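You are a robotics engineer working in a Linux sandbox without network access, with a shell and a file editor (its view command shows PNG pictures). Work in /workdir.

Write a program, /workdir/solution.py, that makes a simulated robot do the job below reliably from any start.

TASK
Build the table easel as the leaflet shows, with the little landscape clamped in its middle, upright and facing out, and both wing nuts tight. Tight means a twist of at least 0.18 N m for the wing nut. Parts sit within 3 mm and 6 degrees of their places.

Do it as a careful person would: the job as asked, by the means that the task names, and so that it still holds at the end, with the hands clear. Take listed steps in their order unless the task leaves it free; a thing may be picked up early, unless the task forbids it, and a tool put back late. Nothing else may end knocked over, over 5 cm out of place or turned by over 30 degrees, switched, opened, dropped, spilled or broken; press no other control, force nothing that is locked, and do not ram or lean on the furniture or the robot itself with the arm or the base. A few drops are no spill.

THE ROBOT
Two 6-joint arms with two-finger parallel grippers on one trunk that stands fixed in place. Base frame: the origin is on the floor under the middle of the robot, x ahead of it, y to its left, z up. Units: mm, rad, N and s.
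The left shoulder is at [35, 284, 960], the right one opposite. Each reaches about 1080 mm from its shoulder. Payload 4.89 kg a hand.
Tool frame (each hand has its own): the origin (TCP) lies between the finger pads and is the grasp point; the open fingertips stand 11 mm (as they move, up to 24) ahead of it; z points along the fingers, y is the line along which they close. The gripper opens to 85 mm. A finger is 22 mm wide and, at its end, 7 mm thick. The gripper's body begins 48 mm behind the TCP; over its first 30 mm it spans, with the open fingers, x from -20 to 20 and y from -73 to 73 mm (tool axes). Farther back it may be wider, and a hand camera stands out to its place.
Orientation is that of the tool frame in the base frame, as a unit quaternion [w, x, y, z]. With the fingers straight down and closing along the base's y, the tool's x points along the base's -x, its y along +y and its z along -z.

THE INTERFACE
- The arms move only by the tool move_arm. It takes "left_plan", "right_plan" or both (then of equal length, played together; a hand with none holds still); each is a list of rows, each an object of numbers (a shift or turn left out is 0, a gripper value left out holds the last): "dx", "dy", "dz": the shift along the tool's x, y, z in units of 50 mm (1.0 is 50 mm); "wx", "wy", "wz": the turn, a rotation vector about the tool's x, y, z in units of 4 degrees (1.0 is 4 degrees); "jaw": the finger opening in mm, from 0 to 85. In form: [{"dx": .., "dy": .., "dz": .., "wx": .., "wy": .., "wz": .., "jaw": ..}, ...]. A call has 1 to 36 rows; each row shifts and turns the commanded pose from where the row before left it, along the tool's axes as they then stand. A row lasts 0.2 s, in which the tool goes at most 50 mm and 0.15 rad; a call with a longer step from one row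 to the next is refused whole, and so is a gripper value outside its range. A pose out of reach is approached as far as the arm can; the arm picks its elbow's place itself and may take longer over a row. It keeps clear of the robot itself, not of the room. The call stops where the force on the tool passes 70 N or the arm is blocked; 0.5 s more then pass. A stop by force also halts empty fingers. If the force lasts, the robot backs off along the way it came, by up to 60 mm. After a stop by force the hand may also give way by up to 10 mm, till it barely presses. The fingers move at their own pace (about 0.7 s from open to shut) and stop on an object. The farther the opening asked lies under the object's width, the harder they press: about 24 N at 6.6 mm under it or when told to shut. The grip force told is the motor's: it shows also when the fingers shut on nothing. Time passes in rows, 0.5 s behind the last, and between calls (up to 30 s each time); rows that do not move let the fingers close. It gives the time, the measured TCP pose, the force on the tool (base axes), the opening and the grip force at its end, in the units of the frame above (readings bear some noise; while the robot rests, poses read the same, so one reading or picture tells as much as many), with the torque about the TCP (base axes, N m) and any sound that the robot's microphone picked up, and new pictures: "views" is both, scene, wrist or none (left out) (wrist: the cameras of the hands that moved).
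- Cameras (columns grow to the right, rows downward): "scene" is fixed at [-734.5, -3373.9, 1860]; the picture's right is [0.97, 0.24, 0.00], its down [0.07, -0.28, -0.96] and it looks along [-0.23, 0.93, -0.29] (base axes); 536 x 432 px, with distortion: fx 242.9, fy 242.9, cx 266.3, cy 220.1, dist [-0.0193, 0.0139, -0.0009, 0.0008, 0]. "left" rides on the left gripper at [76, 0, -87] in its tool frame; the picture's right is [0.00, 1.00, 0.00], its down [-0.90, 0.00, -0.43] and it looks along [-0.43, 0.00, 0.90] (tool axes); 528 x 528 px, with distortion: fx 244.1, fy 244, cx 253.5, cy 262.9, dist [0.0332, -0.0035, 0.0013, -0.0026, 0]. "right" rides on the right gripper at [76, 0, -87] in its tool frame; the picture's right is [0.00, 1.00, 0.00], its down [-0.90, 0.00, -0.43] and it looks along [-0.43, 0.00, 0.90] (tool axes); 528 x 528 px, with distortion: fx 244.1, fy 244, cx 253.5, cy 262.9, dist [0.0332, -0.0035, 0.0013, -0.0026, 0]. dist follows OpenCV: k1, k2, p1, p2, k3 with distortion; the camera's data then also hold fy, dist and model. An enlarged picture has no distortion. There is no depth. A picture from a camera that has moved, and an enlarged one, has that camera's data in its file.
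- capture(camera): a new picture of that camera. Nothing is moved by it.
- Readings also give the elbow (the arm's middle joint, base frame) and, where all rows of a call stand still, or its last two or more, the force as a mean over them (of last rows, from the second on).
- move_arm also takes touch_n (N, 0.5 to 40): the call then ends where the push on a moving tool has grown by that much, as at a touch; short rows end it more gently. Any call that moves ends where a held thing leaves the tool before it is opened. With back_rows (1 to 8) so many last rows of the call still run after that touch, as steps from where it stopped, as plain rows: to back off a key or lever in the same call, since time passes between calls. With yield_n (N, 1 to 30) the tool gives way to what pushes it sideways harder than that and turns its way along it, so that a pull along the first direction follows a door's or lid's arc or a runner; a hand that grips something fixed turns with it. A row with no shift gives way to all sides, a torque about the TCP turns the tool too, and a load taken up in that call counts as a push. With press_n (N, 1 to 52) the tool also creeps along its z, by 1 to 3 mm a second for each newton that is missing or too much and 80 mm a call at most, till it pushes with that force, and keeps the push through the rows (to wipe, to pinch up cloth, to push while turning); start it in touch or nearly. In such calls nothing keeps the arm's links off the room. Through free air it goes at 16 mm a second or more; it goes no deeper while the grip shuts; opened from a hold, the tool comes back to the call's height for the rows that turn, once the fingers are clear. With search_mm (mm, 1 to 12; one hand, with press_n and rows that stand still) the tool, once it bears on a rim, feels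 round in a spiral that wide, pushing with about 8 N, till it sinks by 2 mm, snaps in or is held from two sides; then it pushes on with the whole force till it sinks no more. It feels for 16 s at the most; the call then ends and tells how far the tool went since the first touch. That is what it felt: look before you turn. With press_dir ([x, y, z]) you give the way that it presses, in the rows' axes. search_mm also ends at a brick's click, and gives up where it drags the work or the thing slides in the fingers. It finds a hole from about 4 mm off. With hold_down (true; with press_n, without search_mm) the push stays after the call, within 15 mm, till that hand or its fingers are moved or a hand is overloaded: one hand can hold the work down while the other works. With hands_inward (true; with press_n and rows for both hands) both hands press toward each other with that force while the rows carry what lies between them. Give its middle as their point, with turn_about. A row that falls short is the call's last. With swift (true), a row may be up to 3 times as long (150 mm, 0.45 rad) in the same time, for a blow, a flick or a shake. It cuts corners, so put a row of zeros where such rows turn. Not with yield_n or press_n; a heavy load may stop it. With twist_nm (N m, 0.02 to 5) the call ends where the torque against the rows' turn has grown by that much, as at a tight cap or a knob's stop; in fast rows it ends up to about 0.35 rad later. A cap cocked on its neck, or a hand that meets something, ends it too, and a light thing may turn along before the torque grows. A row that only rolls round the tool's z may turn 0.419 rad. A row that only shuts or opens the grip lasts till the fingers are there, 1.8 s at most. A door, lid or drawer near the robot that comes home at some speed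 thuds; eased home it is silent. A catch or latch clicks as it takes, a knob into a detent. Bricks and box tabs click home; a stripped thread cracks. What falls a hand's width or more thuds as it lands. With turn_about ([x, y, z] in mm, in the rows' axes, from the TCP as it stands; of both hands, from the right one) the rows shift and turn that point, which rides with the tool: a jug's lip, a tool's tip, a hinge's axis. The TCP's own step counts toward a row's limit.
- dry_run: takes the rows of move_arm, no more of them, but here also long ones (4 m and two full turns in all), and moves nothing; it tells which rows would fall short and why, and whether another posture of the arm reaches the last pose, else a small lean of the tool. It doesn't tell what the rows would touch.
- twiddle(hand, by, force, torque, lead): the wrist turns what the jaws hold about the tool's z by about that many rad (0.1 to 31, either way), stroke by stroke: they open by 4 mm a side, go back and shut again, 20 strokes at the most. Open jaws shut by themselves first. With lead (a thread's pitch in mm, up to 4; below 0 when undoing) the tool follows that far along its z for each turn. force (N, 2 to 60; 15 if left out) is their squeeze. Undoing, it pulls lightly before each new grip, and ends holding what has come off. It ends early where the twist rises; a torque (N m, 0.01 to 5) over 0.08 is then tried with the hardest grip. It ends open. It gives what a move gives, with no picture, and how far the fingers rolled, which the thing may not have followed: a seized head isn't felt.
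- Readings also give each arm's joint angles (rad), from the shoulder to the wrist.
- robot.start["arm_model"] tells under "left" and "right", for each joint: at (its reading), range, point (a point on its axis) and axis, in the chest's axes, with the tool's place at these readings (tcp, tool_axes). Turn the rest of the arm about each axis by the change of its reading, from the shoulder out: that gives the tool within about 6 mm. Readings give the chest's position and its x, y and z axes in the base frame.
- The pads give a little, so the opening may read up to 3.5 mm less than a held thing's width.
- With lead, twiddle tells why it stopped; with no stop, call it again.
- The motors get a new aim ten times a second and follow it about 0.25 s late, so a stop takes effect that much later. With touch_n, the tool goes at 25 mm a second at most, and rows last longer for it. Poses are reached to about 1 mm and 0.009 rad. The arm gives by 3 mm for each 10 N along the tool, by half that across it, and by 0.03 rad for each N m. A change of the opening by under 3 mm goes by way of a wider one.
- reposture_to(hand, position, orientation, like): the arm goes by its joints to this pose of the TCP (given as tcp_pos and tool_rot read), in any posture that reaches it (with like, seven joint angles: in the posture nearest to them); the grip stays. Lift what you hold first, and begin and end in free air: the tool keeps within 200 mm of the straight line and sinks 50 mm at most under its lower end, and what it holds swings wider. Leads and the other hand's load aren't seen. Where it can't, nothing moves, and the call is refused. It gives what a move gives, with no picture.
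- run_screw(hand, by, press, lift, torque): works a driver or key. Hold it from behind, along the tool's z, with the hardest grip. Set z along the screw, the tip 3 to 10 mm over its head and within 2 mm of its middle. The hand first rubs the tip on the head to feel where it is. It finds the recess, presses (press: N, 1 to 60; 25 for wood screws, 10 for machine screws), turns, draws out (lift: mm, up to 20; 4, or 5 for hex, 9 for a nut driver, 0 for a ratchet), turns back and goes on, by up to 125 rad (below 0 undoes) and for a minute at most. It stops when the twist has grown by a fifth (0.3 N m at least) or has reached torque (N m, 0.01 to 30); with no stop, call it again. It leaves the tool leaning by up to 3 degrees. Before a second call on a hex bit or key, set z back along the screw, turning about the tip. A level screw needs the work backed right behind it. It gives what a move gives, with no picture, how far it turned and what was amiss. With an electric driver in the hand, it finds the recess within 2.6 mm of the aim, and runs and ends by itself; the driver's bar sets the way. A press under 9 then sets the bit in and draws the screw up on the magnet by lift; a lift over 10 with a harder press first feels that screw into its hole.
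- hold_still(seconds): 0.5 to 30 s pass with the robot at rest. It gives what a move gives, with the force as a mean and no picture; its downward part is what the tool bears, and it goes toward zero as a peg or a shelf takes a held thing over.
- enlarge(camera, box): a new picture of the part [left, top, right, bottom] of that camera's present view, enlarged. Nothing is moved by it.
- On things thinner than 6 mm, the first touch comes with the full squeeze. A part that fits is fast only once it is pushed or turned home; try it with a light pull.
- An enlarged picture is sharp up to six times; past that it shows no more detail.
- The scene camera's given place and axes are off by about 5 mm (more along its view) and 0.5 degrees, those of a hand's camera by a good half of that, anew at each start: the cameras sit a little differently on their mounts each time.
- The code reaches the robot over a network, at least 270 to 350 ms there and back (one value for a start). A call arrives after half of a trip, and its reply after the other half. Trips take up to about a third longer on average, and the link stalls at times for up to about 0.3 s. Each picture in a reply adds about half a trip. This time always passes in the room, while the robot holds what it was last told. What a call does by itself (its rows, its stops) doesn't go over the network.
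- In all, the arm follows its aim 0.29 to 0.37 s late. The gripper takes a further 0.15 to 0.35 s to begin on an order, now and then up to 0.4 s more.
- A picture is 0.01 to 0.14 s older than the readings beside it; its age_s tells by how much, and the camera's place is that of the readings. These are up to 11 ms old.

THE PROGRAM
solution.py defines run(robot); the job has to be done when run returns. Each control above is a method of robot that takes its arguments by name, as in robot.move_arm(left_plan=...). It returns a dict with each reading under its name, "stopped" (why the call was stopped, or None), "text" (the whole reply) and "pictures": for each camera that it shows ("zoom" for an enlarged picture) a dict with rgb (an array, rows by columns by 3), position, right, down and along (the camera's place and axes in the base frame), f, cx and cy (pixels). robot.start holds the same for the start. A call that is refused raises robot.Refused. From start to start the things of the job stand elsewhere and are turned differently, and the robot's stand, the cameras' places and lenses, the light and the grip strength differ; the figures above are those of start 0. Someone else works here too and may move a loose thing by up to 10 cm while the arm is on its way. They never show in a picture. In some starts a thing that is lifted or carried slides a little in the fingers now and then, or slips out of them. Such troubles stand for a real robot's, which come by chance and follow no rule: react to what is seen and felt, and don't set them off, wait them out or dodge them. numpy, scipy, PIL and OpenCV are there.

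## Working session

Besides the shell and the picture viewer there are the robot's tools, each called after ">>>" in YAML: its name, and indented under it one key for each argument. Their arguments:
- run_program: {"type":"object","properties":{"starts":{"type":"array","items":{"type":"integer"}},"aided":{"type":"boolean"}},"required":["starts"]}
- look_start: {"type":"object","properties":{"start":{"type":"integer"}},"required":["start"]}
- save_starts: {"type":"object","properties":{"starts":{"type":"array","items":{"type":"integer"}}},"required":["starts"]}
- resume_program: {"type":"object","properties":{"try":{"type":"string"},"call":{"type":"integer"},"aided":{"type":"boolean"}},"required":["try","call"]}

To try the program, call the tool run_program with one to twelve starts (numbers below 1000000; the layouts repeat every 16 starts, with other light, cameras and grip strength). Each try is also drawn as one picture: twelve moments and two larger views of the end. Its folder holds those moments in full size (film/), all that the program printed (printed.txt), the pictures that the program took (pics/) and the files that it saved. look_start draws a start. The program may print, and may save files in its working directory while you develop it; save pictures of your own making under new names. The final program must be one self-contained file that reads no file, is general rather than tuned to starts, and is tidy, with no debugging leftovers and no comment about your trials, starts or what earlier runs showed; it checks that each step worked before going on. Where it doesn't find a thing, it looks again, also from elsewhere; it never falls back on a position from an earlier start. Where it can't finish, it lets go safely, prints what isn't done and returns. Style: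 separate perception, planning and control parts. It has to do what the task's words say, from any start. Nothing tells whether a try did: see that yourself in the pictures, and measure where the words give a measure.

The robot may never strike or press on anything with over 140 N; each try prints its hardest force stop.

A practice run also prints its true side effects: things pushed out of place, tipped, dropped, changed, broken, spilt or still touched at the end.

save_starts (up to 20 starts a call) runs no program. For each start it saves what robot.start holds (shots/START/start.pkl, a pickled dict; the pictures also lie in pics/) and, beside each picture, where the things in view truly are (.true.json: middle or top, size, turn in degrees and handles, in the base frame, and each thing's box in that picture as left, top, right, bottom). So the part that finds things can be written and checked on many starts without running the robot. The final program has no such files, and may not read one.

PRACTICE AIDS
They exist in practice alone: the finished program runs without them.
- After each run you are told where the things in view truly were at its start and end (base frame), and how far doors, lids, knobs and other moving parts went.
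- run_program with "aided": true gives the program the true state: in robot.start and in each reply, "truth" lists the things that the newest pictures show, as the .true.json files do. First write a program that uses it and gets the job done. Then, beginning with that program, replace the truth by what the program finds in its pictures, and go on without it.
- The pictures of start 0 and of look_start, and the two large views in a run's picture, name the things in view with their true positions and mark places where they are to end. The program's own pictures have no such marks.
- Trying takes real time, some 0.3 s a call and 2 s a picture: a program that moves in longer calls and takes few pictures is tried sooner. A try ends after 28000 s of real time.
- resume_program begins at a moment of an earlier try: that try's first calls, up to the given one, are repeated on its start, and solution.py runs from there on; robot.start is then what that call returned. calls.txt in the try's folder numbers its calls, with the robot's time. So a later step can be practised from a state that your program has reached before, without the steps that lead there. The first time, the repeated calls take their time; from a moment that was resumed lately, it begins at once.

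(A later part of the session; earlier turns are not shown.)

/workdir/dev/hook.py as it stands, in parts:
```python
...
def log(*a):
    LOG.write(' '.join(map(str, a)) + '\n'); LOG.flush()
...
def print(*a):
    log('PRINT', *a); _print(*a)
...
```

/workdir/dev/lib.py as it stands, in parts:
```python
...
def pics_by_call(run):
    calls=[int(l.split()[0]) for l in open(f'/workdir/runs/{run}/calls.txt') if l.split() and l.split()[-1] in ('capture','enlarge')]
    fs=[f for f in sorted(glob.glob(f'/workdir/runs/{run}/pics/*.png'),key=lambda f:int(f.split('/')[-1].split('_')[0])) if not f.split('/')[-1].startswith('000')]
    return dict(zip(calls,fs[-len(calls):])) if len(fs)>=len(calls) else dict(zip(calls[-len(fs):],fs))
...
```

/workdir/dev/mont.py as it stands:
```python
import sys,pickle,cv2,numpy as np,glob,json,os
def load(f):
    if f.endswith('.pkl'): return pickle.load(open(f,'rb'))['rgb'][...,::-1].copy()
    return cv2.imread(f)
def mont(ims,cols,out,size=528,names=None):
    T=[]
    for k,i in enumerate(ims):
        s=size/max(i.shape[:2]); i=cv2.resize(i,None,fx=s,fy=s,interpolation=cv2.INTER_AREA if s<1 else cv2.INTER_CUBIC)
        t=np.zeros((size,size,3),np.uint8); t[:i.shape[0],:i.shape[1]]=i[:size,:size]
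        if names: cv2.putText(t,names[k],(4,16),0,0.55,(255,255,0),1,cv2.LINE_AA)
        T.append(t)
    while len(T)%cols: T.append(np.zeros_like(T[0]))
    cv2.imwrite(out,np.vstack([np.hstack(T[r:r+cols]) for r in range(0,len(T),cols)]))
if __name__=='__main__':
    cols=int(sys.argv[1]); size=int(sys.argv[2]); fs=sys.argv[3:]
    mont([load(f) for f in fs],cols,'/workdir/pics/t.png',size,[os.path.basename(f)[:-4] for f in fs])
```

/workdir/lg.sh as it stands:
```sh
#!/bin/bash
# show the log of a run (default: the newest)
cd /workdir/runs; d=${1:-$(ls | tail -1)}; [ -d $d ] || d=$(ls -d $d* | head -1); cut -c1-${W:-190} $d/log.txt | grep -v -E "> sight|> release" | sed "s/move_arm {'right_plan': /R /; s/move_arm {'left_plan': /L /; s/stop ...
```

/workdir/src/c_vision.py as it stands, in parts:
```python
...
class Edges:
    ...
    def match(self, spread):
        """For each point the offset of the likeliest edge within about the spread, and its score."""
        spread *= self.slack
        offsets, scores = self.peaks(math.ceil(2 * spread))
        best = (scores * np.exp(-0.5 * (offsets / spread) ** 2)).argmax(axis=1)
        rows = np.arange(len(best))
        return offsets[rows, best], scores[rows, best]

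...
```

```bash
cd /workdir && grep -l -E "easel was not where|base is lost" runs/*/log.txt; grep -c "> relocate_easel" runs/*/log.txt | grep -v ":0"; cat > dev/s1.py <<'E'
import re,glob,collections,numpy as np
S=collections.defaultdict(list)
for f in sorted(glob.glob('runs/0[23]*/log.txt')):
    if int(f[5:8])<22: continue
    L=open(f).read().split('\n')
    for i,l in enumerate(L):
        if l.startswith('> sight'):
            fits=[]
            for m in L[i+1:]:
                if m.startswith('>') or m.startswith('  #') or m.startswith('PRINT'): break
                g=re.match(r'\s+fit (\w+) moved .* agree (-?[\d.]+)',m)
                if g: fits.append((g[1],float(g[2])))
            if not fits: continue
            kind=fits[0][0]
            k=next((j for j,x in enumerate(fits) if x[0]=='base'),None)
            if k is None: continue
            base=max(a for n,a in fits[k:] if n=='base'); oth=[(n,a) for n,a in fits[k:] if n not in('base','stud')]
            S[kind].append((base,oth,f[5:-8],i))
for kind,v in S.items():
    b=np.array([x[0] for x in v]); print(kind,len(v),'base pct',np.percentile(b,[0,5,25,50]).round(2))
    if v[0][1]:
        o=np.array([max(a for n,a in x[1]) for x in v]); print('   best other',np.percentile(o,[0,5,25,50]).round(2))
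        for x in sorted(v,key=lambda x:max(a for n,a in x[1]))[:4]: print('     ',x)
E
python3 dev/s1.py; cat dev/lib.py
```

```text
runs/020_start8/log.txt
runs/021_start1/log.txt
runs/021_start5/log.txt
runs/021_start8/log.txt
runs/024_start2/log.txt
runs/033_start3/log.txt
runs/020_start8/log.txt:1
runs/021_start1/log.txt:1
runs/021_start5/log.txt:1
runs/021_start8/log.txt:1
runs/024_start2/log.txt:2
runs/033_start3/log.txt:1
upright 74 base pct [0.88 0.91 0.93 0.95]
ledge 26 base pct [0.   0.   0.   0.86]
   best other [0. 0. 0. 0.]
      (0.9, [('upright', 0.0), ('upright', 0.0)], '024_start12', 119)
      (0.81, [('upright', 0.0), ('upright', 0.0)], '024_start14', 184)
      (0.93, [('upright', 0.0), ('upright', 0.0)], '024_start15', 185)
      (0.88, [('upright', 0.0), ('upright', 0.0)], '024_start2', 185)
canvas 28 base pct [0.8  0.84 0.86 0.87]
   best other [0.65 0.69 0.72 0.78]
      (0.83, [('ledge', 0.65)], '026_start7', 157)
      (0.85, [('ledge', 0.68)], '026_start11', 262)
      (0.86, [('ledge', 0.7)], '024_start12', 204)
      (0.94, [('ledge', 0.7)], '026_start4', 169)
clamp 25 base pct [0.   0.   0.82 0.9 ]
   best other [0.   0.   0.77 0.79]
      (0.0, [('canvas', 0.0), ('upright', 0.0), ('upright', 0.0)], '024_start2', 275)
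      (0.0, [('canvas', 0.0), ('upright', 0.0), ('upright', 0.0)], '024_start2', 291)
      (0.0, [('canvas', 0.0), ('upright', 0.0), ('upright', 0.0)], '026_start9', 228)
      (0.95, [('canvas', 0.75), ('upright', 0.0), ('upright', 0.0)], '024_start12', 244)
rail 19 base pct [0.81 0.82 0.86 0.87]
   best other [0.75 0.77 0.86 0.89]
      (0.83, [('clamp', 0.63), ('upright', 0.75), ('upright', 0.0)], '031_start11', 376)
      (0.86, [('clamp', 0.77), ('upright', 0.0), ('upright', 0.76)], '024_start12', 285)
      (0.87, [('clamp', 0.75), ('upright', 0.82), ('upright', 0.0)], '033_start8', 308)
      (0.86, [('clamp', 0.85), ('upright', 0.73), ('upright', 0.0)], '026_start3', 318)
nut 60 base pct [0.66 0.7  0.78 0.83]
   best other [0.39 0.71 0.78 0.82]
      (0.88, [('rail', 0.39)], '031_start10', 477)
      (0.81, [('rail', 0.68), ('upright', 0.48), ('upright', 0.08)], '026_start6', 790)
      (0.8, [('rail', 0.69), ('upright', 0.52), ('upright', 0.41)], '026_start3', 678)
      (0.88, [('rail', 0.71), ('upright', 0.0), ('upright', 0.68)], '026_start8', 559)
import sys, glob, json, pickle, time
sys.path.insert(0,'/workdir/dev')
from mont import mont
for f in sorted(glob.glob('/workdir/src/*.py')): exec(compile(open(f).read(),f,'exec'))
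np.set_printoptions(precision=2,suppress=True,linewidth=160)
def truth_of(s):
    th={}
    for c in ['left','right','scene']:
        for t in json.load(open(f'/workdir/shots/{s%16}/pics/000_{c}.true.json'))['things']: th[(t['name'],tuple(t['centre']))]=t
    return list(th.values())
def draw(shape,pose,view,blockers=(),im=None):
    im=np.asarray(view.lens['rgb'])[...,::-1].copy() if im is None else im
    e=Edges(shape,pose,view,blockers)
    if len(e.points)==0: return im
    o,s=e.match(1.5)
    for p,oo,ss in zip(e.pixels,o,s):
        cv2.circle(im,tuple(np.rint(p*16).astype(int)),14,(0,255,0) if abs(oo)<1.8*e.slack and ss>.2 else (0,0,255),-1,cv2.LINE_AA,4)
    return im
def load_survey(s):
    d=pickle.load(open(f'/workdir/data/s{s}.pkl','rb')); st=d['start']; side=d['main']
    m=Mount(pose_from_axes(st['arm_model'][side]['tool_axes'],st[side+'_tcp_pos']),st['pictures'][side])
    return d,m,[View(p,m,85) for p in d['wide']],[View(p,m,85) for p in d['zoom']]
def load_fits(run):
    F=pickle.load(open(f'/workdir/runs/{run}/fits.pkl','rb')); cache={}
    for f in F:
        vs=[]
        for lens,given,corr,col,op in f['views']:
            if id(lens) not in cache:
                m=Mount.__new__(Mount); m.given,m.correction,m.table_colour,m.lens=given,corr,col,lens
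                cache[id(lens)]=View(lens,m,op)
            vs.append(cache[id(lens)])
        f['views']=vs; f['shape']=SHAPES[f['kind']]; f['blockers']=[(SHAPES[k],p) for k,p in f['blockers']]
    return F
class FakeRobot: pass
def offline_state(f):
    st = pickle.load(open(f, 'rb')); robot=FakeRobot(); robot.start = st['start']; b = Builder(robot); sc = b.scene
    vars(sc).update(st['scene']); b.rig.centre = st['centre']; b.rig.parked = [b.rig.planners[i] for i in st['parked']]
    for t, d in zip(sc.things, st['things']): vars(t).update(d)
    for p, d in zip(b.rig.planners, st['hands']):
        vars(p.hand).update(d['hand']); p.hand.hold = Grip(*p.hand.hold) if isinstance(p.hand.hold,tuple) else None; vars(p.hand.mount).update(d['mount']); p.hand.load = None if d['load'] is None else sc.things[d['load']]
    return b
from PIL import Image
def run_views(run, b, lo=1, hi=10**6, zoom=False):
    out=[]
    for f in sorted(glob.glob(f'/workdir/runs/{run}/pics/*.png')):
        n,cam=f.split('/')[-1][:-4].split('_')[:2]
        if not lo<=int(n)<=hi or cam not in ('left','right'): continue
        j=json.load(open(f[:-4]+'.json')); j['rgb']=np.array(Image.open(f).convert('RGB'))
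        hand=b.rig.planners[cam=='right'].hand
        j={**hand.mount.lens, **j}
        v=View(j,hand.mount,85); v.n=int(n); out.append(v)
    return out
def pics_by_call(run):
    calls=[int(l.split()[0]) for l in open(f'/workdir/runs/{run}/calls.txt') if l.split() and l.split()[-1] in ('capture','enlarge')]
    fs=[f for f in sorted(glob.glob(f'/workdir/runs/{run}/pics/*.png'),key=lambda f:int(f.split('/')[-1].split('_')[0])) if not f.split('/')[-1].startswith('000')]
    return dict(zip(calls,fs[-len(calls):])) if len(fs)>=len(calls) else dict(zip(calls[-len(fs):],fs))
def view_of(f,hand,opening):
    j=json.load(open(f[:-4]+'.json')); j['rgb']=np.array(Image.open(f).convert('RGB'))
    return View(j if 'zoom' in f else {**hand.mount.lens,**j},hand.mount,opening)
def last_state(run): return sorted(glob.glob(f'/workdir/runs/{run}/state_*.pkl'),key=lambda f:int(f.split('_')[-1][:-4]))[-1]
```

```bash
cd /workdir && sed -n 118,130p runs/024_start12/log.txt | cut -c1-200; echo; sed -n 273,300p runs/024_start2/log.txt | cut -c1-200; grep -n -A9 "> sight" runs/031_start1/log.txt | grep -B3 -A5 "fit ledge" | head -30 | cut -c1-200
```

```text
> insert
  #71 t232 move_arm {'right_plan': 26}  tcp [ 665.1   34.3 1049.7] F [-0.3 -0.2 -1. ] T [-1.  1. -3.] gap 6.8  
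> sight
     EXTRA {'1.18 times; it has an f, cx and cy of its own': ''}
    fit ledge moved [-0.2 -0.6  0.2 -0.6 -0.2 -0.1] agree 0.88 vs truth [0.3 1.  0.8] yaw 0.3 tilt 0.7/0
    fit base moved [ 0.4  1.8 -0.1  0.   0.   0.1] agree 0.90 vs truth [0.5 0.3 0.7] yaw -0.5 tilt 0.0/0
    fit upright moved [0. 0. 0. 0. 0. 0.] agree 0.00 vs truth [ 0.9 -0.3  0.6] yaw -0.5 tilt 0.2/0
    fit upright moved [0. 0. 0. 0. 0. 0.] agree 0.00 vs truth [ 1.2 -0.2  0.7] yaw -0.5 tilt 0.2/0
  #74 t235 move_arm {'right_plan': 1}  tcp [ 667.1   34.5 1040.7] F [ 0.1  0.5 -1.2] T [0. 0. 0.] gap 6.8  
> enter
  #75 t238 move_arm {'right_plan': 11, 'touch_n': 3.0}  tcp [ 667.6   34.2 1030.5] F [-0.6  0.2 -1.7] T [-5.  2. -2.] gap 6.8  
> lower
  #76 t246 move_arm {'right_plan': 36, 'touch_n': 8.0}  tcp [667.2  35.5 923.8] F [ 0.2 -1.1 -0.9] T [-2. 10.  0.] gap 6.8  

  #159 t492 move_arm {'right_plan': 6}  tcp [ 423.3 -661.6  786.3] F [ 0.3 -0.5 -1.4] T [0. 0. 2.] gap 52.8  
> insert
  #160 t498 move_arm {'right_plan': 20}  tcp [ 487.1 -454.2 1030.8] F [-0.1 -0.4 -0.6] T [-1.  3. -1.] gap 52.8  
> sight
     EXTRA {'1.24 times; it has an f, cx and cy of its own': ''}
    fit clamp moved [ 0.7  0.   0.1  0.   0.2 -0.1] agree 0.97 vs truth [0.6 0.7 0.6] yaw -0.0 tilt 0.2/0
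    fit base moved [ 0.  0.  0.  0.  0. -0.] agree 0.00 vs truth [0.1 0.1 0.4] yaw 0.2 tilt 0.0/0
    fit base moved [ 0.  0.  0.  0.  0. -0.] agree 0.00 vs truth [0.1 0.1 0.4] yaw 0.2 tilt 0.0/0
    fit canvas moved [-0.  0.  0. -0.  0.  0.] agree 0.00 vs truth [-0.1  0.5  0.5] yaw 0.2 tilt 1.5/2
    fit upright moved [ 0.  0.  0. -0.  0.  0.] agree 0.00 vs truth [-0.4  0.2 -0.8] yaw 0.2 tilt 0.3/0
    fit upright moved [0. 0. 0. 0. 0. 0.] agree 0.00 vs truth [ 1.3  0.1 -0.8] yaw 0.2 tilt 0.1/0
> relocate_easel
  #163 t503 move_arm {'right_plan': 4}  tcp [ 498.8 -465.5 1082.8] F [ 0.7 -0.4  0. ] T [2. 0. 1.] gap 52.8  
  #165 t508 move_arm {'right_plan': 15}  tcp [ 427.8 -584.5  938.7] F [-0.7  0.8 -1.3] T [ 3.  4. -2.] gap 52.8  
  #167 t516 move_arm {'right_plan': 30}  tcp [ 426.2 -425.4  967.3] F [ 0.2  0.7 -0.4] T [-3. -6. -3.] gap 52.8  
    fit base moved [ 0.6 -2.   0.   0.   0.  -2.1] agree 0.20 vs truth [  44.5 -156.7    0.2] yaw -0.6 tilt 0.0/0
PRINT the base is lost
> insert
  #169 t525 move_arm {'right_plan': 31}  tcp [ 485.5 -455.3 1031.2] F [-0.6  1.4 -1. ] T [ 4. -2.  1.] gap 52.8  
> sight
     EXTRA {'1.23 times; it has an f, cx and cy of its own': ''}
    fit clamp moved [-0.3 -0.1 -3.  -0.   2.7 -0. ] agree 0.96 vs truth [ 0.2 -0.   0.6] yaw 0.2 tilt 2.9/3
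    fit base moved [ 0.  0.  0.  0.  0. -0.] agree 0.00 vs truth [0.1 0.1 0.4] yaw 0.2 tilt 0.0/0
    fit base moved [ 0.  0.  0.  0.  0. -0.] agree 0.00 vs truth [0.1 0.1 0.4] yaw 0.2 tilt 0.0/0
    fit canvas moved [ 0.  0.  0. -0.  0.  0.] agree 0.00 vs truth [-0.1  0.5  0.5] yaw 0.2 tilt 1.5/2
    fit upright moved [0. 0. 0. 0. 0. 0.] agree 0.00 vs truth [-0.4  0.2 -0.8] yaw 0.2 tilt 0.3/0
    fit upright moved [ 0. -0.  0. -0.  0.  0.] agree 0.00 vs truth [ 1.3  0.1 -0.8] yaw 0.2 tilt 0.1/0
> relocate_easel
--
120:> sight
121-     EXTRA {'1.12 times; it has an f, cx and cy of its own': ''}
122-    fit ledge moved [ 0.3  0.1  0.3 -0.4 -0.4 -0.1] agree 0.95 vs truth [ 0.5 -0.5  1.3] yaw -0.1 tilt 0.3/0
123-    fit base moved [0. 0. 0. 0. 0. 0.] agree 0.00 vs truth [-1.5 -1.7  1.1] yaw -0.3 tilt 0.0/0
124-    fit base moved [0. 0. 0. 0. 0. 0.] agree 0.00 vs truth [-1.5 -1.7  1.1] yaw -0.3 tilt 0.0/0
125-    fit upright moved [-0.  -0.   0.   0.5  0.   0.1] agree 0.75 vs truth [ 0.3 -0.6  0.8] yaw -0.2 tilt 0.5/0
126-    fit upright moved [-0.  -0.   0.   0.5 -0.1 -0. ] agree 0.87 vs truth [-0.3 -0.3  0.8] yaw -0.3 tilt 0.5/0
127-  #74 t219 move_arm {'right_plan': 7}  tcp [ 641.1    7.9 1042.6] F [-1.3  0.3 -2. ] T [-1.  1.  1.] gap 6.7  
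--
162-    fit canvas moved [-1.   0.1  0.6 -0.   0.5 -0. ] agree 0.72 vs truth [ 0.  -0.1  1.4] yaw -0.1 tilt 0.7/0
163-    fit canvas moved [-1.4  0.1  0.8 -0.   0.7 -0. ] agree 0.72 vs truth [-0.1  0.1  1.7] yaw -0.1 tilt 0.9/0
164-    fit base moved [-0.2  0.4  0.1  0.   0.   0. ] agree 0.87 vs truth [-0.3  0.   1.3] yaw -0.1 tilt 0.0/0
165-    fit ledge moved [-0.2 -0.4  0.1  0.1 -0.   0. ] agree 0.87 vs truth [-0.3 -0.   0.7] yaw -0.2 tilt 0.7/1
166-  #91 t271 move_arm {'right_plan': 3}  tcp [648.6  15.5 944.4] F [ 0.3  0.3 -0.8] T [ 0. -3. -3.] gap 16.0  
167-> enter
168-  #92 t274 move_arm {'right_plan': 10, 'touch_n': 3.0}  tcp [650.2  16.4 938.3] F [-0.4  0.2 -1.1] T [-4.  3.  7.] gap 16.0 stopped in row 10 (right hand): TOUCH 
--
172:> sight
--
175-    fit canvas moved [ 0.1 -0.   0.1 -0.  -0.  -0. ] agree 0.72 vs truth [-0.3 -0.5  0.5] yaw -0.1 tilt 0.4/1
176-    fit canvas moved [-0.  -0.   0.2 -0.   0.  -0. ] agree 0.72 vs truth [-0.3 -0.4  0.5] yaw -0.1 tilt 0.4/1
177-    fit base moved [ 0. -0. -0.  0.  0.  0.] agree 0.88 vs truth [-0.3 -0.   1.2] yaw -0.1 tilt 0.0/0
178-    fit ledge moved [-0.   0.   0.1 -0.   0.  -0.1] agree 0.79 vs truth [-0.3 -0.1  0.7] yaw -0.3 tilt 0.7/1
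179-  #97 t281 move_arm {'right_plan': 3}  tcp [650.3  16.7 946.7] F [-0.2 -0.4 -1.3] T [-1.  2.  2.] gap 16.0  
180-> enter
181-  #98 t284 move_arm {'right_plan': 10, 'touch_n': 3.0}  tcp [649.1  16.1 934.3] F [ 0.6 -0.6 -1.6] T [ 1. -5.  5.] gap 16.0  
--
211:> sight
```

```bash
cd /workdir && W=170 ./lg.sh 033_start10 | awk '/> mount canvas/{f=1} /> mount clamp/{f=0} f' | grep -v EXTRA | awk '!/fit canvas/ || ++n<9' | head -70
```

```text
> mount canvas
< next_carry cpu 3 canvas left cost 4.3 slant 15 open 32 RELAY [697. 198.4 720.4]
> approach canvas
 #144 t413 R 35} tcp [345.9 -421.3 1396.6] F [-0.1 0.1 -0.7] T [-1. 1. -2.] gap 12.1 
 #145 t422 L 34} [32.0] tcp [885.1 -27.5 899.1] F [0.1 -0.1 -0.1] T [-1. 1. -3.] gap 31.9 
 fit canvas moved [0.6 -0.1 -0. 0. 0. -0.1] agree 0.61 vs truth [-0.4 -0.3 0.3] yaw 0.2 tilt 0.0/0
> grasp canvas
 #147 t424 L 1} tcp [886.4 -28.4 890.1] F [0. -0.2 -0.3] T [4. 2. 0.] gap 31.9 
 #148 t426 L 9, touch_n: 5.0} tcp [894.5 -35.9 857.8] F [0.5 0.1 -0.4] T [4. 0. -1.] gap 31.9 
 #149 t428 L 1} [0.0] tcp [894.6 -35.8 857.8] F [-0.6 -0.1 -0.6] T [-5. 7. 0.] gap 16.1 
 #150 t431 L 6} tcp [894.2 -35.3 895.3] F [-0.3 0.3 -0.7] T [-2. 2. -1.] gap 16.1 
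> set_down
 #151 t435 L 16} tcp [663.4 226.8 890.6] F [0.3 -0.6 -1.4] T [8. 3. 0.] gap 16.1 
 fit canvas moved [-0.5 0.3 -0.3 0. 0.1 -0. ] agree 0.83 vs truth [-1.6 0. 0.7] yaw 0.1 tilt 0.4/0
 #153 t438 L 7, touch_n: 3.0} tcp [663.6 227.9 856.8] F [0.9 -0.6 -1. ] T [3. -1. -3.] gap 16.1 
 #154 t441 L 13, touch_n: 2.5} tcp [663. 226.4 852. ] F [0.7 0.2 0.6] T [3. 4. 1.] gap 16.1 row9: TOUCH 
 #155 t443 L 1} [32.0] tcp [663. 226.5 852. ] F [-0.5 -0.2 -0.8] T [-1. -2. 1.] gap 32.1 
 #156 t445 L 6} tcp [654. 234.3 895.1] F [0.4 -0.7 -0.2] T [-2. 0. 0.] gap 32.1 
 fit canvas moved [-0.1 0.1 -0. 0. 0. -0.3] agree 0.61 vs truth [-0.1 0.5 0.3] yaw -0.3 tilt 0.0/0
< next_carry cpu 1 canvas left cost 0.4 slant 0 open 32 
> approach canvas
 #158 t449 L 5} [32.0] tcp [695.8 197.8 893.9] F [1.1 -0.1 -0.1] T [1. 2. 0.] gap 32.1 
 fit canvas moved [-0.5 -0.1 -0. 0. 0. 0. ] agree 0.38 vs truth [-0.5 0.8 0.3] yaw -0.2 tilt 0.0/0
> relocate canvas
 #160 t452 L 5} tcp [714. 187.8 965.5] F [-0.6 0.1 1. ] T [2. -2. -2.] gap 32.1 
 #162 t460 L 29} tcp [736.9 133.4 941.4] F [0.1 0. -0.4] T [-1. 1. -3.] gap 32.1 
 fit canvas moved [0. 0. -0. -0. 0. 0.] agree 0.07 vs truth [-17. -175.8 77.2] yaw 5.5 tilt 0.1/0
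 fit canvas moved [0.6 -0.9 0. 0. 0. -2.4] agree 0.93 vs truth [0. 1.6 0.3] yaw 0.1 tilt 0.0/0
 fit canvas moved [-0.8 -1.9 0. 0. 0. -1.6] agree 0.27 vs truth [21.8 -96.2 0.3] yaw -4.1 tilt 0.0/0
 fit canvas moved [-1.4 -5.3 0. 0. 0. 3.1] agree 0.33 vs truth [67.8 -48.8 0.3] yaw -24.4 tilt 0.0/0
 #164 t475 L 4} tcp [735.9 135.8 1006.9] F [0.2 0.5 0.2] T [-3. 4. 5.] gap 32.1 
 #166 t482 L 28} tcp [714. 188.9 1029.6] F [-0.5 -0.5 -0.2] T [0. 0. -1.] gap 32.1 
< next_carry cpu 1 canvas left cost 0.4 slant 0 open 32 
> approach canvas
 #168 t501 L 31} [32.0] tcp [697.1 199.9 895.1] F [-0.7 0.2 0. ] T [2. -1. 2.] gap 32.1 
> grasp canvas
 #170 t504 L 1} tcp [697.5 199.7 886.5] F [-0.7 0.4 -0.8] T [1. 0. 1.] gap 32.1 
 #171 t507 L 10, touch_n: 5.0} tcp [698.4 199. 850.7] F [0. 0.4 -0.6] T [2. 3. -1.] gap 32.1 
 #172 t508 L 1} [0.0] tcp [698.5 199.1 850.6] F [-0.7 -0.2 0.1] T [7. 6. 0.] gap 16.2 
 #173 t510 L 6} tcp [698.8 198.4 890.8] F [-0.2 0.4 -1.1] T [0. -2. 2.] gap 16.2 
> insert
 #174 t520 L 36} tcp [689.4 27.9 1182.1] F [0.5 -0.7 -0.4] T [4. 3. 0.] gap 16.2 
 #175 t525 L 17} tcp [664.3 -1.9 950.2] F [-0.7 0.7 -1.5] T [-2. 1. 3.] gap 16.2 
 fit base moved [-0.4 0.5 0.2 0. 0. -0.1] agree 0.80 vs truth [-0. -0. 0.5] yaw 0.3 tilt 0.0/0
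 fit base moved [-0.4 0.5 0.2 0. 0. -0.2] agree 0.80 vs truth [-0.1 0. 0.6] yaw 0.3 tilt 0.0/0
 fit ledge moved [-0.1 0. 0.1 0.1 -0. -0.1] agree 0.71 vs truth [-0.5 -0.1 -0.1] yaw 0.2 tilt 0.2/1
 #178 t529 L 3} tcp [679.9 22. 946.7] F [-0.6 0.2 -0.9] T [4. 4. 0.] gap 16.2 
> enter
 #179 t532 L 11, touch_n: 3.0} tcp [677.4 22.5 934.8] F [-0.5 -0.1 -1.1] T [0. 1. -1.] gap 16.2 
> lower
 #180 t534 L 2, touch_n: 8.0} tcp [678.4 21.9 930.4] F [0.2 -0.1 -0.6] T [-4. 0. 2.] gap 16.2 
 #181 t536 L 9, touch_n: 5.0} tcp [678.4 22.5 928.9] F [-0.8 0.3 0.5] T [0. 0. 1.] gap 16.2 row6: TOUCH 
> leave
 #182 t538 L 1} [32.0] tcp [678.3 22.6 929. ] F [0.4 0.1 -0.9] T [0. -3. -3.] gap 32.1 
 #183 t540 L 6} tcp [677.6 22.5 975.3] F [-1. -0.3 -0.1] T [1. -1. 2.] gap 32.1 
 fit base moved [-0.4 0.1 0. 0. 0. -0. ] agree 0.87 vs truth [-0.3 0.3 0.6] yaw 0.3 tilt 0.0/0
 OFF canvas [-1.5 -0.7 0.1]
 truth base [691.0, 39.0, 741.0] yaw -35.0 tilt 0 foot 720.0
 truth landscape [678.0, 22.0, 862.0] yaw 145.0 tilt 2 foot 797.0
STATE 184
```

```bash
cd /workdir && W=170 ./lg.sh 033_start10 | awk '/> mount upright/{f=1} /does not go in/{print; exit} f' | grep -v EXTRA | tail -48
```

```text
 #61 t200 L 1} tcp [652.2 88. 866.1] F [0.2 0.3 -0.9] T [1. 3. 1.] gap 20.1 
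 #62 t202 L 4} tcp [642.7 82.5 878.8] F [0.6 -0.2 -0.4] T [4. -1. 3.] gap 20.1 
 fit upright moved [0.2 0.4 -0.2 0.1 -0. 0. ] agree 0.88 vs truth [-6.9 -5.9 3.2] yaw -0.1 tilt 13.7/9
 fit base moved [-0.1 -0.5 -0. 0. 0. 0.2] agree 0.95 vs truth [-0.7 0.8 1.8] yaw 0.4 tilt 0.0/0
 #65 t205 L 2} tcp [641.5 82.1 865.3] F [-0.3 0.2 0.2] T [1. 4. -1.] gap 20.1 
> enter
 #66 t207 L 12, touch_n: 2.0} tcp [641.7 82.2 865.2] F [-0.3 -0.3 0.4] T [-2. 0. 1.] gap 20.1 row3: TOUCH 
 #67 t211 L 18, touch_n: 10.0} tcp [652. 87.2 862.2] F [0.7 0.3 1.5] T [0. -6. 2.] gap 20.1 row16: TOUCH 
> withdraw
 #68 t212 L 1} tcp [651.2 86.2 865.4] F [-0.3 0.4 -0.8] T [4. 1. -3.] gap 20.1 
 #69 t214 L 4} tcp [641.8 82.8 878.3] F [0.4 -0.2 0.1] T [4. -4. 0.] gap 20.1 
 fit upright moved [0. -0.3 -0.2 -0.2 -0. 0. ] agree 0.86 vs truth [-7.1 -6.2 2.8] yaw 0.3 tilt 12.9/9
 fit base moved [-0.1 0.2 -0.1 0. 0. 0.1] agree 0.95 vs truth [-0.6 1.1 1.7] yaw 0.5 tilt 0.0/0
 #72 t217 L 2} tcp [641.5 82.1 865.9] F [-1. -0.3 -1. ] T [4. 0. 2.] gap 20.1 
> enter
 #73 t219 L 12, touch_n: 2.0} tcp [641.7 82.2 865.3] F [-0.1 0.7 0. ] T [-2. 2. -2.] gap 20.1 row3: TOUCH 
 #74 t222 L 18, touch_n: 10.0} tcp [651. 86. 862.4] F [-0.6 0.2 2.3] T [0. -5. 2.] gap 20.1 row15: TOUCH 
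> withdraw
 #75 t224 L 1} tcp [649.6 85.9 866.4] F [-0.4 0. -0.3] T [2. 0. 2.] gap 20.1 
 #76 t226 L 4} tcp [640.5 82.1 879.2] F [0.4 -0.3 -0.8] T [2. -6. 1.] gap 20.1 
 fit upright moved [0. 0.2 0.1 0.1 -0. 0. ] agree 0.88 vs truth [-6.9 -6.1 3.5] yaw 0.1 tilt 13.5/9
 fit base moved [-0.1 -0.1 -0.1 0. 0. -0. ] agree 0.95 vs truth [-0.7 1.1 1.6] yaw 0.5 tilt 0.0/0
 #79 t229 L 2} tcp [641.9 81.5 866. ] F [0.9 -0.7 -1.3] T [0. -1. 1.] gap 20.1 
> enter
 #80 t230 L 13, touch_n: 2.0} tcp [642.1 81.1 865.5] F [0.3 -0.7 0.7] T [-5. -2. -2.] gap 20.1 row4: TOUCH 
 #81 t234 L 18, touch_n: 10.0} tcp [652.1 86.1 862.3] F [1.4 0.3 1.3] T [1. -4. -2.] gap 20.1 row15: TOUCH 
> withdraw
 #82 t236 L 2} tcp [651.8 86.1 866.7] F [-0.3 0. 0.3] T [1. -1. 0.] gap 20.1 
 #83 t237 L 4} tcp [642.5 81.6 877.7] F [1.6 0. -1. ] T [5. -1. 0.] gap 20.1 
 fit upright moved [-0.1 0.1 0.1 -0. -0. -0. ] agree 0.88 vs truth [-6.7 -5.7 3.3] yaw -0.0 tilt 13.2/9
 fit base moved [-0.1 0.1 0.1 0. 0. 0. ] agree 0.95 vs truth [-0.7 1.2 1.7] yaw 0.5 tilt 0.0/0
 #86 t241 L 2} tcp [642.1 83.4 865.7] F [-0.1 0.2 -1. ] T [0. 3. -1.] gap 20.1 
> enter
 #87 t242 L 12, touch_n: 2.0} tcp [642.3 83.2 864.9] F [1.4 0.1 0.1] T [1. -1. -1.] gap 20.1 row3: TOUCH 
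 #88 t246 L 18, touch_n: 10.0} tcp [650.1 87.4 862.7] F [1.1 0.3 4.1] T [-1. -6. -1.] gap 20.1 row14: TOUCH 
> withdraw
 #89 t247 L 2} tcp [648.8 86.6 864.6] F [-1.2 0.2 -0.8] T [4. 2. -3.] gap 20.1 
 #90 t249 L 4} tcp [641.7 82.7 877.4] F [-0.2 0.5 -1. ] T [1. -2. 2.] gap 20.1 
 fit upright moved [0.1 0.4 0.2 0.2 -0. 0. ] agree 0.88 vs truth [-7.2 -6.2 3. ] yaw 0.3 tilt 13.5/9
 fit base moved [0.4 0.2 -0.1 0. 0. -0. ] agree 0.94 vs truth [-0.3 1.1 1.7] yaw 0.5 tilt 0.0/0
 #93 t252 L 2} tcp [642.1 82.6 865.2] F [-0.6 -0.1 0.9] T [7. 1. -1.] gap 20.1 
> enter
 #94 t254 L 12, touch_n: 2.0} tcp [642.4 83. 864.7] F [-0.1 0.8 0.2] T [4. -4. 1.] gap 20.1 row4: TOUCH 
 #95 t258 L 19, touch_n: 10.0} tcp [648.5 86.4 862.8] F [0.1 0.2 2.3] T [0. 8. 0.] gap 20.1 row15: TOUCH 
> withdraw
 #96 t259 L 1} tcp [648.4 86.6 867. ] F [0.4 0.4 -1. ] T [1. -4. 1.] gap 20.1 
 #97 t261 L 4} tcp [641.4 82.7 878.9] F [0.5 0.1 -0.6] T [2. 1. 3.] gap 20.1 
PRINT the upright does not go in
```

```bash
cd /workdir && W=170 ./lg.sh 033_start10 | awk '/> mount upright/{f=1} /> mount ledge/{exit} f' | grep -v EXTRA | awk 'NR<36 || /does not go in/{g=g||/does not go in/; print; next} g' | head -80; grep -h -A1 "> enter" runs/0{26,31,33}*/log.txt | grep "touch_n': 2.0" | grep -o "stopped in row [0-9]*" | sort | uniq -c
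```

```text
> mount upright
< next_carry cpu 3 upright left cost 0.8 slant 52 open 36 
> approach upright
 #31 t125 L 26} [36.0] tcp [544.6 227.4 770.8] F [-0.5 -0.2 -0.7] T [-1. -2. 1.] gap 36.4 
 fit upright moved [-0.5 -0. 0.3 0. -0. -0. ] agree 0.69 vs truth [0.6 1.2 0.4] yaw -0.3 tilt 90.0/90
> grasp upright
 #33 t127 L 1} tcp [539.5 222. 765.6] F [-0.1 -0.2 -0.3] T [-2. 0. -3.] gap 36.2 
 #34 t130 L 9, touch_n: 5.0} tcp [525.2 201.5 745.4] F [-0.5 0. -1. ] T [-2. -3. -3.] gap 36.2 
 #35 t131 L 1} [0.0] tcp [525.3 201.6 745.4] F [-0.1 0.7 0.5] T [-3. -1. 1.] gap 20.2 
 #36 t133 L 5} tcp [524.4 201.7 785.8] F [0.8 0.4 -0.8] T [1. -1. 2.] gap 20.2 
> insert
 #37 t140 L 27} tcp [743.3 0.2 884.6] F [-0.4 -0.6 -0.6] T [2. 1. -2.] gap 20.2 
 fit upright moved [0.5 -1.3 -0.2 -0.7 -0. 0. ] agree 0.93 vs truth [0.2 0.8 1. ] yaw -0.3 tilt 13.0/13
 fit base moved [0.4 0. 0.4 0. 0. 0.1] agree 0.95 vs truth [-0.3 0.6 1.4] yaw 0.4 tilt 0.0/0
 #40 t143 L 2} tcp [743.5 -1.5 870.8] F [-1.2 -0.4 -0.1] T [-3. 3. 2.] gap 20.2 
> enter
 #41 t146 L 11, touch_n: 2.0} tcp [744. -1. 867.7] F [0.7 0. 0.5] T [1. -1. -1.] gap 20.2 row10: TOUCH 
 #42 t151 L 19, touch_n: 10.0} tcp [726.7 -7.8 854.8] F [2.6 0.7 -0.6] T [3. -17. -3.] gap 20.2 
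> lower
 #43 t153 L 7, touch_n: 8.0} tcp [725.1 -9.3 835.2] F [1.1 0.6 1.1] T [4. -18. -8.] gap 20.2 
 #44 t156 L 10, touch_n: 5.0} tcp [725.1 -9.7 830.5] F [-0.7 0.6 0.9] T [2. -3. -3.] gap 20.2 row9: TOUCH 
> leave
 #45 t158 L 1} [36.0] tcp [725.5 -9.5 830.6] F [-0.4 0.8 0.2] T [1. 0. -1.] gap 35.9 
 #46 t160 L 6} tcp [709.3 -31.9 867.1] F [-1.1 -1. 0.2] T [1. 2. 1.] gap 35.9 
 fit base moved [0.8 -0.3 0.5 0. 0. -0.3] agree 0.95 vs truth [0.2 0.9 1.9] yaw 0.1 tilt 0.0/0
 fit upright moved [-0. -0.1 0.1 0.3 -0.1 0. ] agree 0.91 vs truth [0.4 1.1 1.7] yaw 0.1 tilt 0.3/0
 fit upright moved [-0. -0. 0.5 0.2 -0.1 -0. ] agree 0.88 vs truth [0.2 0.8 2.1] yaw 0.1 tilt 0.2/0
 fit upright moved [-0. -0. 0.7 0.1 -0.1 -0. ] agree 0.88 vs truth [0.1 0.7 2.3] yaw 0.1 tilt 0.2/0
 OFF upright [0. 0.1 0.1]
 truth base [691.0, 37.0, 741.0] yaw -36.0 tilt 0 foot 720.0
 truth upright [544.0, 121.0, 727.0] yaw -46.0 tilt 90 foot 720.0
 truth upright [736.0, 5.0, 859.0] yaw -36.0 tilt 0 foot 726.0
STATE 47
> mount upright
< next_carry cpu 1 upright left cost 2.3 slant 45 open 28 
PRINT the upright does not go in
> insert
 #98 t270 L 36} tcp [607.1 62.2 1023. ] F [0.1 -0.9 -1.3] T [-1. 1. 0.] gap 20.1 
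 #99 t276 L 25} tcp [632.8 67.4 876.4] F [1.1 0. -0.2] T [4. 4. -2.] gap 20.1 
 fit upright moved [0. 0.7 -2.3 0.2 -0. 0. ] agree 0.57 vs truth [4. 7.2 2. ] yaw 0.2 tilt 13.9/10
 fit upright moved [-0. -6.4 -3.8 -4.4 -0. 0. ] agree 0.87 vs truth [2.1 4. 0.8] yaw 0.2 tilt 10.5/10
 fit upright moved [-0. -7.7 -3.8 -5.9 0. 0. ] agree 0.89 vs truth [0.8 2. 0.9] yaw 0.2 tilt 9.6/10
 fit base moved [0.4 -1. 0.1 0. 0. 0. ] agree 0.92 vs truth [-0.6 0.1 1.8] yaw -0.5 tilt 0.0/0
 #102 t279 L 1} tcp [634.2 71.1 870.5] F [0.1 0.9 -0.6] T [-1. 2. -4.] gap 20.1 
> enter
 #103 t282 L 12, touch_n: 2.0} tcp [635.3 72.8 864.7] F [0.2 1.1 0.7] T [2. 1. -2.] gap 20.1 row11: TOUCH 
 #104 t287 L 19, touch_n: 10.0} tcp [634. 55.4 851.7] F [-0.9 1.4 -0.5] T [15. -3. 0.] gap 20.1 
> lower
 #105 t290 L 7, touch_n: 8.0} tcp [633.9 53. 832.8] F [-0.5 1.1 1.1] T [18. 4. 5.] gap 20.1 
 #106 t293 L 10, touch_n: 5.0} tcp [633.3 52.1 826.9] F [0.3 0.5 0.8] T [6. -6. 3.] gap 20.1 row10: TOUCH 
> leave
 #107 t295 L 1} [28.0] tcp [633.7 52.5 826.7] F [-0.4 -0.1 0. ] T [3. 0. 0.] gap 27.7 
 #108 t297 L 6} tcp [614.7 26.6 858.4] F [-1.1 -1.2 0.6] T [0. 1. 2.] gap 27.7 
 fit base moved [-0.6 -1.1 -0.1 0. 0. 0.6] agree 0.89 vs truth [0.3 0.6 1.7] yaw 0.2 tilt 0.0/0
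 fit upright moved [0. -0.1 0.1 0.3 0. 0. ] agree 0.91 vs truth [0.6 1.6 1.6] yaw 0.2 tilt 0.3/0
 fit upright moved [0.1 -0. 0.7 0.2 -0. -0. ] agree 0.91 vs truth [0.5 1.5 2.1] yaw 0.1 tilt 0.2/0
 fit upright moved [0.2 -0. 0.9 0.1 -0. -0.1] agree 0.91 vs truth [0.3 1.3 2.3] yaw 0.1 tilt 0.1/0
 OFF upright [-0. 0.1 0.1]
 truth base [689.0, 36.0, 741.0] yaw -35.0 tilt 0 foot 720.0
 truth upright [644.0, 67.0, 859.0] yaw -35.0 tilt 0 foot 726.0
 truth upright [735.0, 5.0, 859.0] yaw -35.0 tilt 0 foot 726.0
STATE 109
      6 stopped in row 10
      3 stopped in row 11
      2 stopped in row 12
      1 stopped in row 13
      1 stopped in row 2
     11 stopped in row 3
      5 stopped in row 4
      1 stopped in row 5
      5 stopped in row 6
      6 stopped in row 7
      9 stopped in row 8
     13 stopped in row 9
```

```bash
cd /workdir && W=170 ./lg.sh 033_start10 | awk '/STATE 47/{f=1} /#63|#62 /{exit} f' | grep -v EXTRA; ls runs/033_start10/ov_0[56]* runs/033_start10/ov_101*; python3 dev/mont.py 2 528 runs/033_start10/ov_064_0.jpg runs/033_start10/ov_064_1.jpg runs/033_start10/ov_040_0.jpg runs/033_start10/ov_039_1.jpg 2>/dev/null || python3 dev/mont.py 2 528 runs/033_start10/ov_064_0.jpg runs/033_start10/ov_064_1.jpg runs/033_start10/ov_039_0.jpg runs/033_start10/ov_039_1.jpg
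```

```text
STATE 47
> mount upright
< next_carry cpu 1 upright left cost 2.3 slant 45 open 28 
> approach upright
 #48 t170 L 28} [28.0] tcp [542.9 122.9 778.7] F [0.1 0.2 0.4] T [-1. -1. -6.] gap 28.2 
 fit upright moved [-0.9 0. 0.2 0. -0. -0. ] agree 0.68 vs truth [0.3 0.2 0.5] yaw 0.3 tilt 90.0/90
> grasp upright
 #50 t172 L 1} tcp [538.9 118.6 773.7] F [-0.1 -0.5 -0.6] T [1. 1. -4.] gap 28.2 
 #51 t175 L 10, touch_n: 5.0} tcp [522. 97.2 745.4] F [0.8 0. 0.5] T [3. 1. -2.] gap 28.2 
 #52 t177 L 1} [0.0] tcp [522. 97.2 745.8] F [-0.1 0.3 0.9] T [2. -2. 1.] gap 20.1 
 #53 t179 L 5} tcp [520.5 97.5 785.8] F [0.3 0.3 -0.7] T [-1. 1. 3.] gap 20.1 
> insert
 #54 t188 L 36} tcp [622.8 81. 914.4] F [-0.4 -0.3 0. ] T [-1. 1. 2.] gap 20.1 
 #55 t190 L 8} tcp [638.9 76.8 881.2] F [-0.3 0.2 -0.3] T [0. -1. 1.] gap 20.1 
 fit upright moved [0.1 -0.5 0.3 -0.2 0. 0. ] agree 0.78 vs truth [-1.6 1.9 1.3] yaw -0.3 tilt 13.5/13
 fit upright moved [0.1 -0.4 0.4 -0.2 0. 0. ] agree 0.79 vs truth [-1.6 1.9 1.4] yaw -0.3 tilt 13.5/13
 fit upright moved [0.2 4.7 3.9 6.2 0. 0. ] agree 0.91 vs truth [-7.7 -6. 2.1] yaw -0.3 tilt 19.0/13
 fit base moved [-0.6 -0.1 -0.1 0. 0. 0.1] agree 0.95 vs truth [-0.3 1.2 1.8] yaw 0.2 tilt 0.0/0
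 #58 t193 L 2} tcp [643.4 83. 865.2] F [-0.3 -0.3 0.8] T [4. 1. 2.] gap 20.1 
> enter
 #59 t195 L 12, touch_n: 2.0} tcp [643.6 83.5 864.3] F [1.2 1. -1. ] T [11. -7. -1.] gap 20.1 row4: TOUCH 
 #60 t199 L 19, touch_n: 10.0} tcp [652.3 87.7 862.3] F [-0.3 -0.8 1.1] T [1. 0. -3.] gap 20.1 row16: TOUCH 
> withdraw
 #61 t200 L 1} tcp [652.2 88. 866.1] F [0.2 0.3 -0.9] T [1. 3. 1.] gap 20.1 
runs/033_start10/ov_057_0.jpg
runs/033_start10/ov_057_1.jpg
runs/033_start10/ov_064_0.jpg
runs/033_start10/ov_064_1.jpg
runs/033_start10/ov_101_0.jpg
runs/033_start10/ov_101_1.jpg
```

View /workdir/pics/t.png

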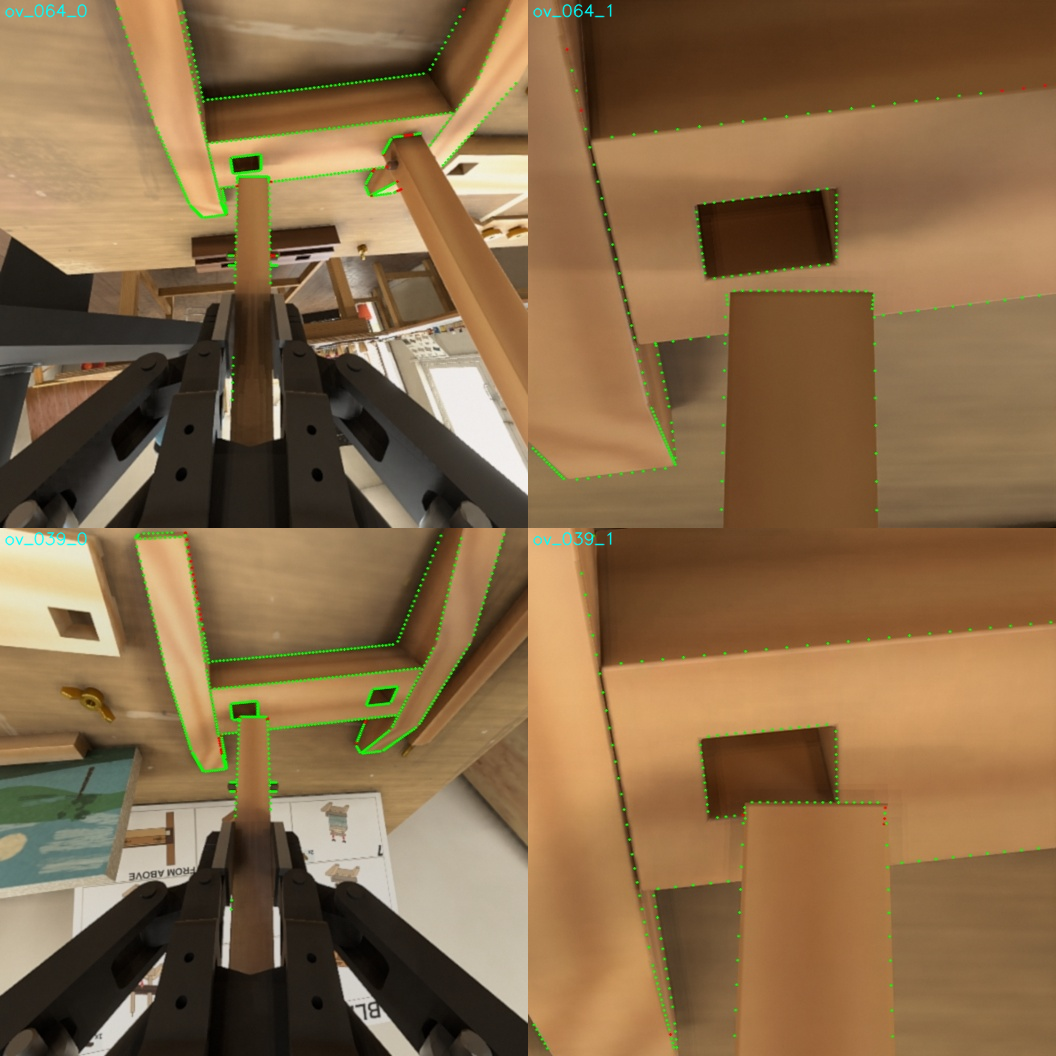

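```bash
cd /workdir && cat > dev/s2.py <<'E'
exec(open('/workdir/dev/lib.py').read())
P=pics_by_call('033_start10')
mont([cv2.imread(P[56]),cv2.imread(P[57]),cv2.imread('runs/033_start10/ov_057_0.jpg'),cv2.imread('runs/033_start10/ov_057_1.jpg')],2,'pics/t.png')
E
OMP_NUM_THREADS=1 python3 dev/s2.py; for f in runs/0{24,26,31,33}*/log.txt; do awk -v F=$f '/> sight/{n=0; s=""} /fit upright/ && !b{n++; s=s"\n"$0} /fit base/{if(n>1)print F s; n=0; s=""; b=1} /> sight/{b=0}' $f; done | cut -c1-150 | sed 's/  */ /g' | head -70
```

```text
runs/024_start2/log.txt
 fit upright moved [ 1.3 -0.8 0.5 -0.3 -0. 0. ] agree 0.72 vs truth [ 1.9 1.1 -0.6] yaw -0.0 tilt 13.5/13
 fit upright moved [ 1.3 -0.9 0.5 -0.1 -0. 0. ] agree 0.72 vs truth [ 2.4 1. -0.8] yaw -0.0 tilt 13.6/13
 fit upright moved [ 1.3 -0.7 0.6 -0.3 -0. 0. ] agree 0.72 vs truth [ 1.8 1.1 -0.5] yaw -0.0 tilt 13.4/13
runs/026_start10/log.txt
 fit upright moved [ 0.6 -0.2 -0.1 -0.1 -0. 0. ] agree 0.75 vs truth [-1.3 1.2 1.8] yaw 0.6 tilt 13.4/13
 fit upright moved [ 0.6 -0.6 -0.4 0.1 -0. 0. ] agree 0.75 vs truth [-1.6 0.7 1.4] yaw 0.6 tilt 13.6/13
 fit upright moved [ 0.6 -0.8 -0.6 0.4 -0. 0. ] agree 0.75 vs truth [-2.2 -0.2 0.9] yaw 0.6 tilt 13.9/13
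runs/031_start10/log.txt
 fit upright moved [ 0.6 -0.1 -0.1 -0. -0. 0. ] agree 0.76 vs truth [-1.4 0.4 2. ] yaw -0.3 tilt 13.6/13
 fit upright moved [ 0.6 1.5 1. 1.5 -0. 0. ] agree 0.71 vs truth [-2.7 -1.1 2.7] yaw -0.3 tilt 14.9/13
 fit upright moved [ 0.5 5.5 3.6 5.6 -0. 0. ] agree 0.89 vs truth [-6.4 -5.7 3.5] yaw -0.3 tilt 18.5/13
runs/031_start10/log.txt
 fit upright moved [ 0.1 -0.5 -0.2 -0.3 -0. 0. ] agree 0.71 vs truth [-5.7 -5. 3.5] yaw 0.2 tilt 13.4/10
 fit upright moved [ 0.1 -5.3 -2.9 -3.7 -0. 0. ] agree 0.80 vs truth [-3.2 -2.3 1.2] yaw 0.2 tilt 10.8/10
 fit upright moved [ 0.1 -6.2 -3.4 -5.2 0. 0. ] agree 0.84 vs truth [-1.6 -0.2 1. ] yaw 0.2 tilt 9.9/10
runs/033_start10/log.txt
 fit upright moved [ 0.1 -0.5 0.3 -0.2 0. 0. ] agree 0.78 vs truth [-1.6 1.9 1.3] yaw -0.3 tilt 13.5/13
 fit upright moved [ 0.1 -0.4 0.4 -0.2 0. 0. ] agree 0.79 vs truth [-1.6 1.9 1.4] yaw -0.3 tilt 13.5/13
 fit upright moved [0.2 4.7 3.9 6.2 0. 0. ] agree 0.91 vs truth [-7.7 -6. 2.1] yaw -0.3 tilt 19.0/13
runs/033_start10/log.txt
 fit upright moved [ 0. 0.7 -2.3 0.2 -0. 0. ] agree 0.57 vs truth [4. 7.2 2. ] yaw 0.2 tilt 13.9/10
 fit upright moved [-0. -6.4 -3.8 -4.4 -0. 0. ] agree 0.87 vs truth [2.1 4. 0.8] yaw 0.2 tilt 10.5/10
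 fit upright moved [-0. -7.7 -3.8 -5.9 0. 0. ] agree 0.89 vs truth [0.8 2. 0.9] yaw 0.2 tilt 9.6/10
runs/033_start3/log.txt
 fit upright moved [ 0.5 2. -0.2 1.1 -0. 0. ] agree 0.95 vs truth [-0.9 1.4 1.1] yaw -0.0 tilt 14.9/16
 fit upright moved [ 0.5 1.9 -0.4 1.5 -0. 0. ] agree 0.95 vs truth [0.2 1.5 0.6] yaw -0.0 tilt 15.3/16
```

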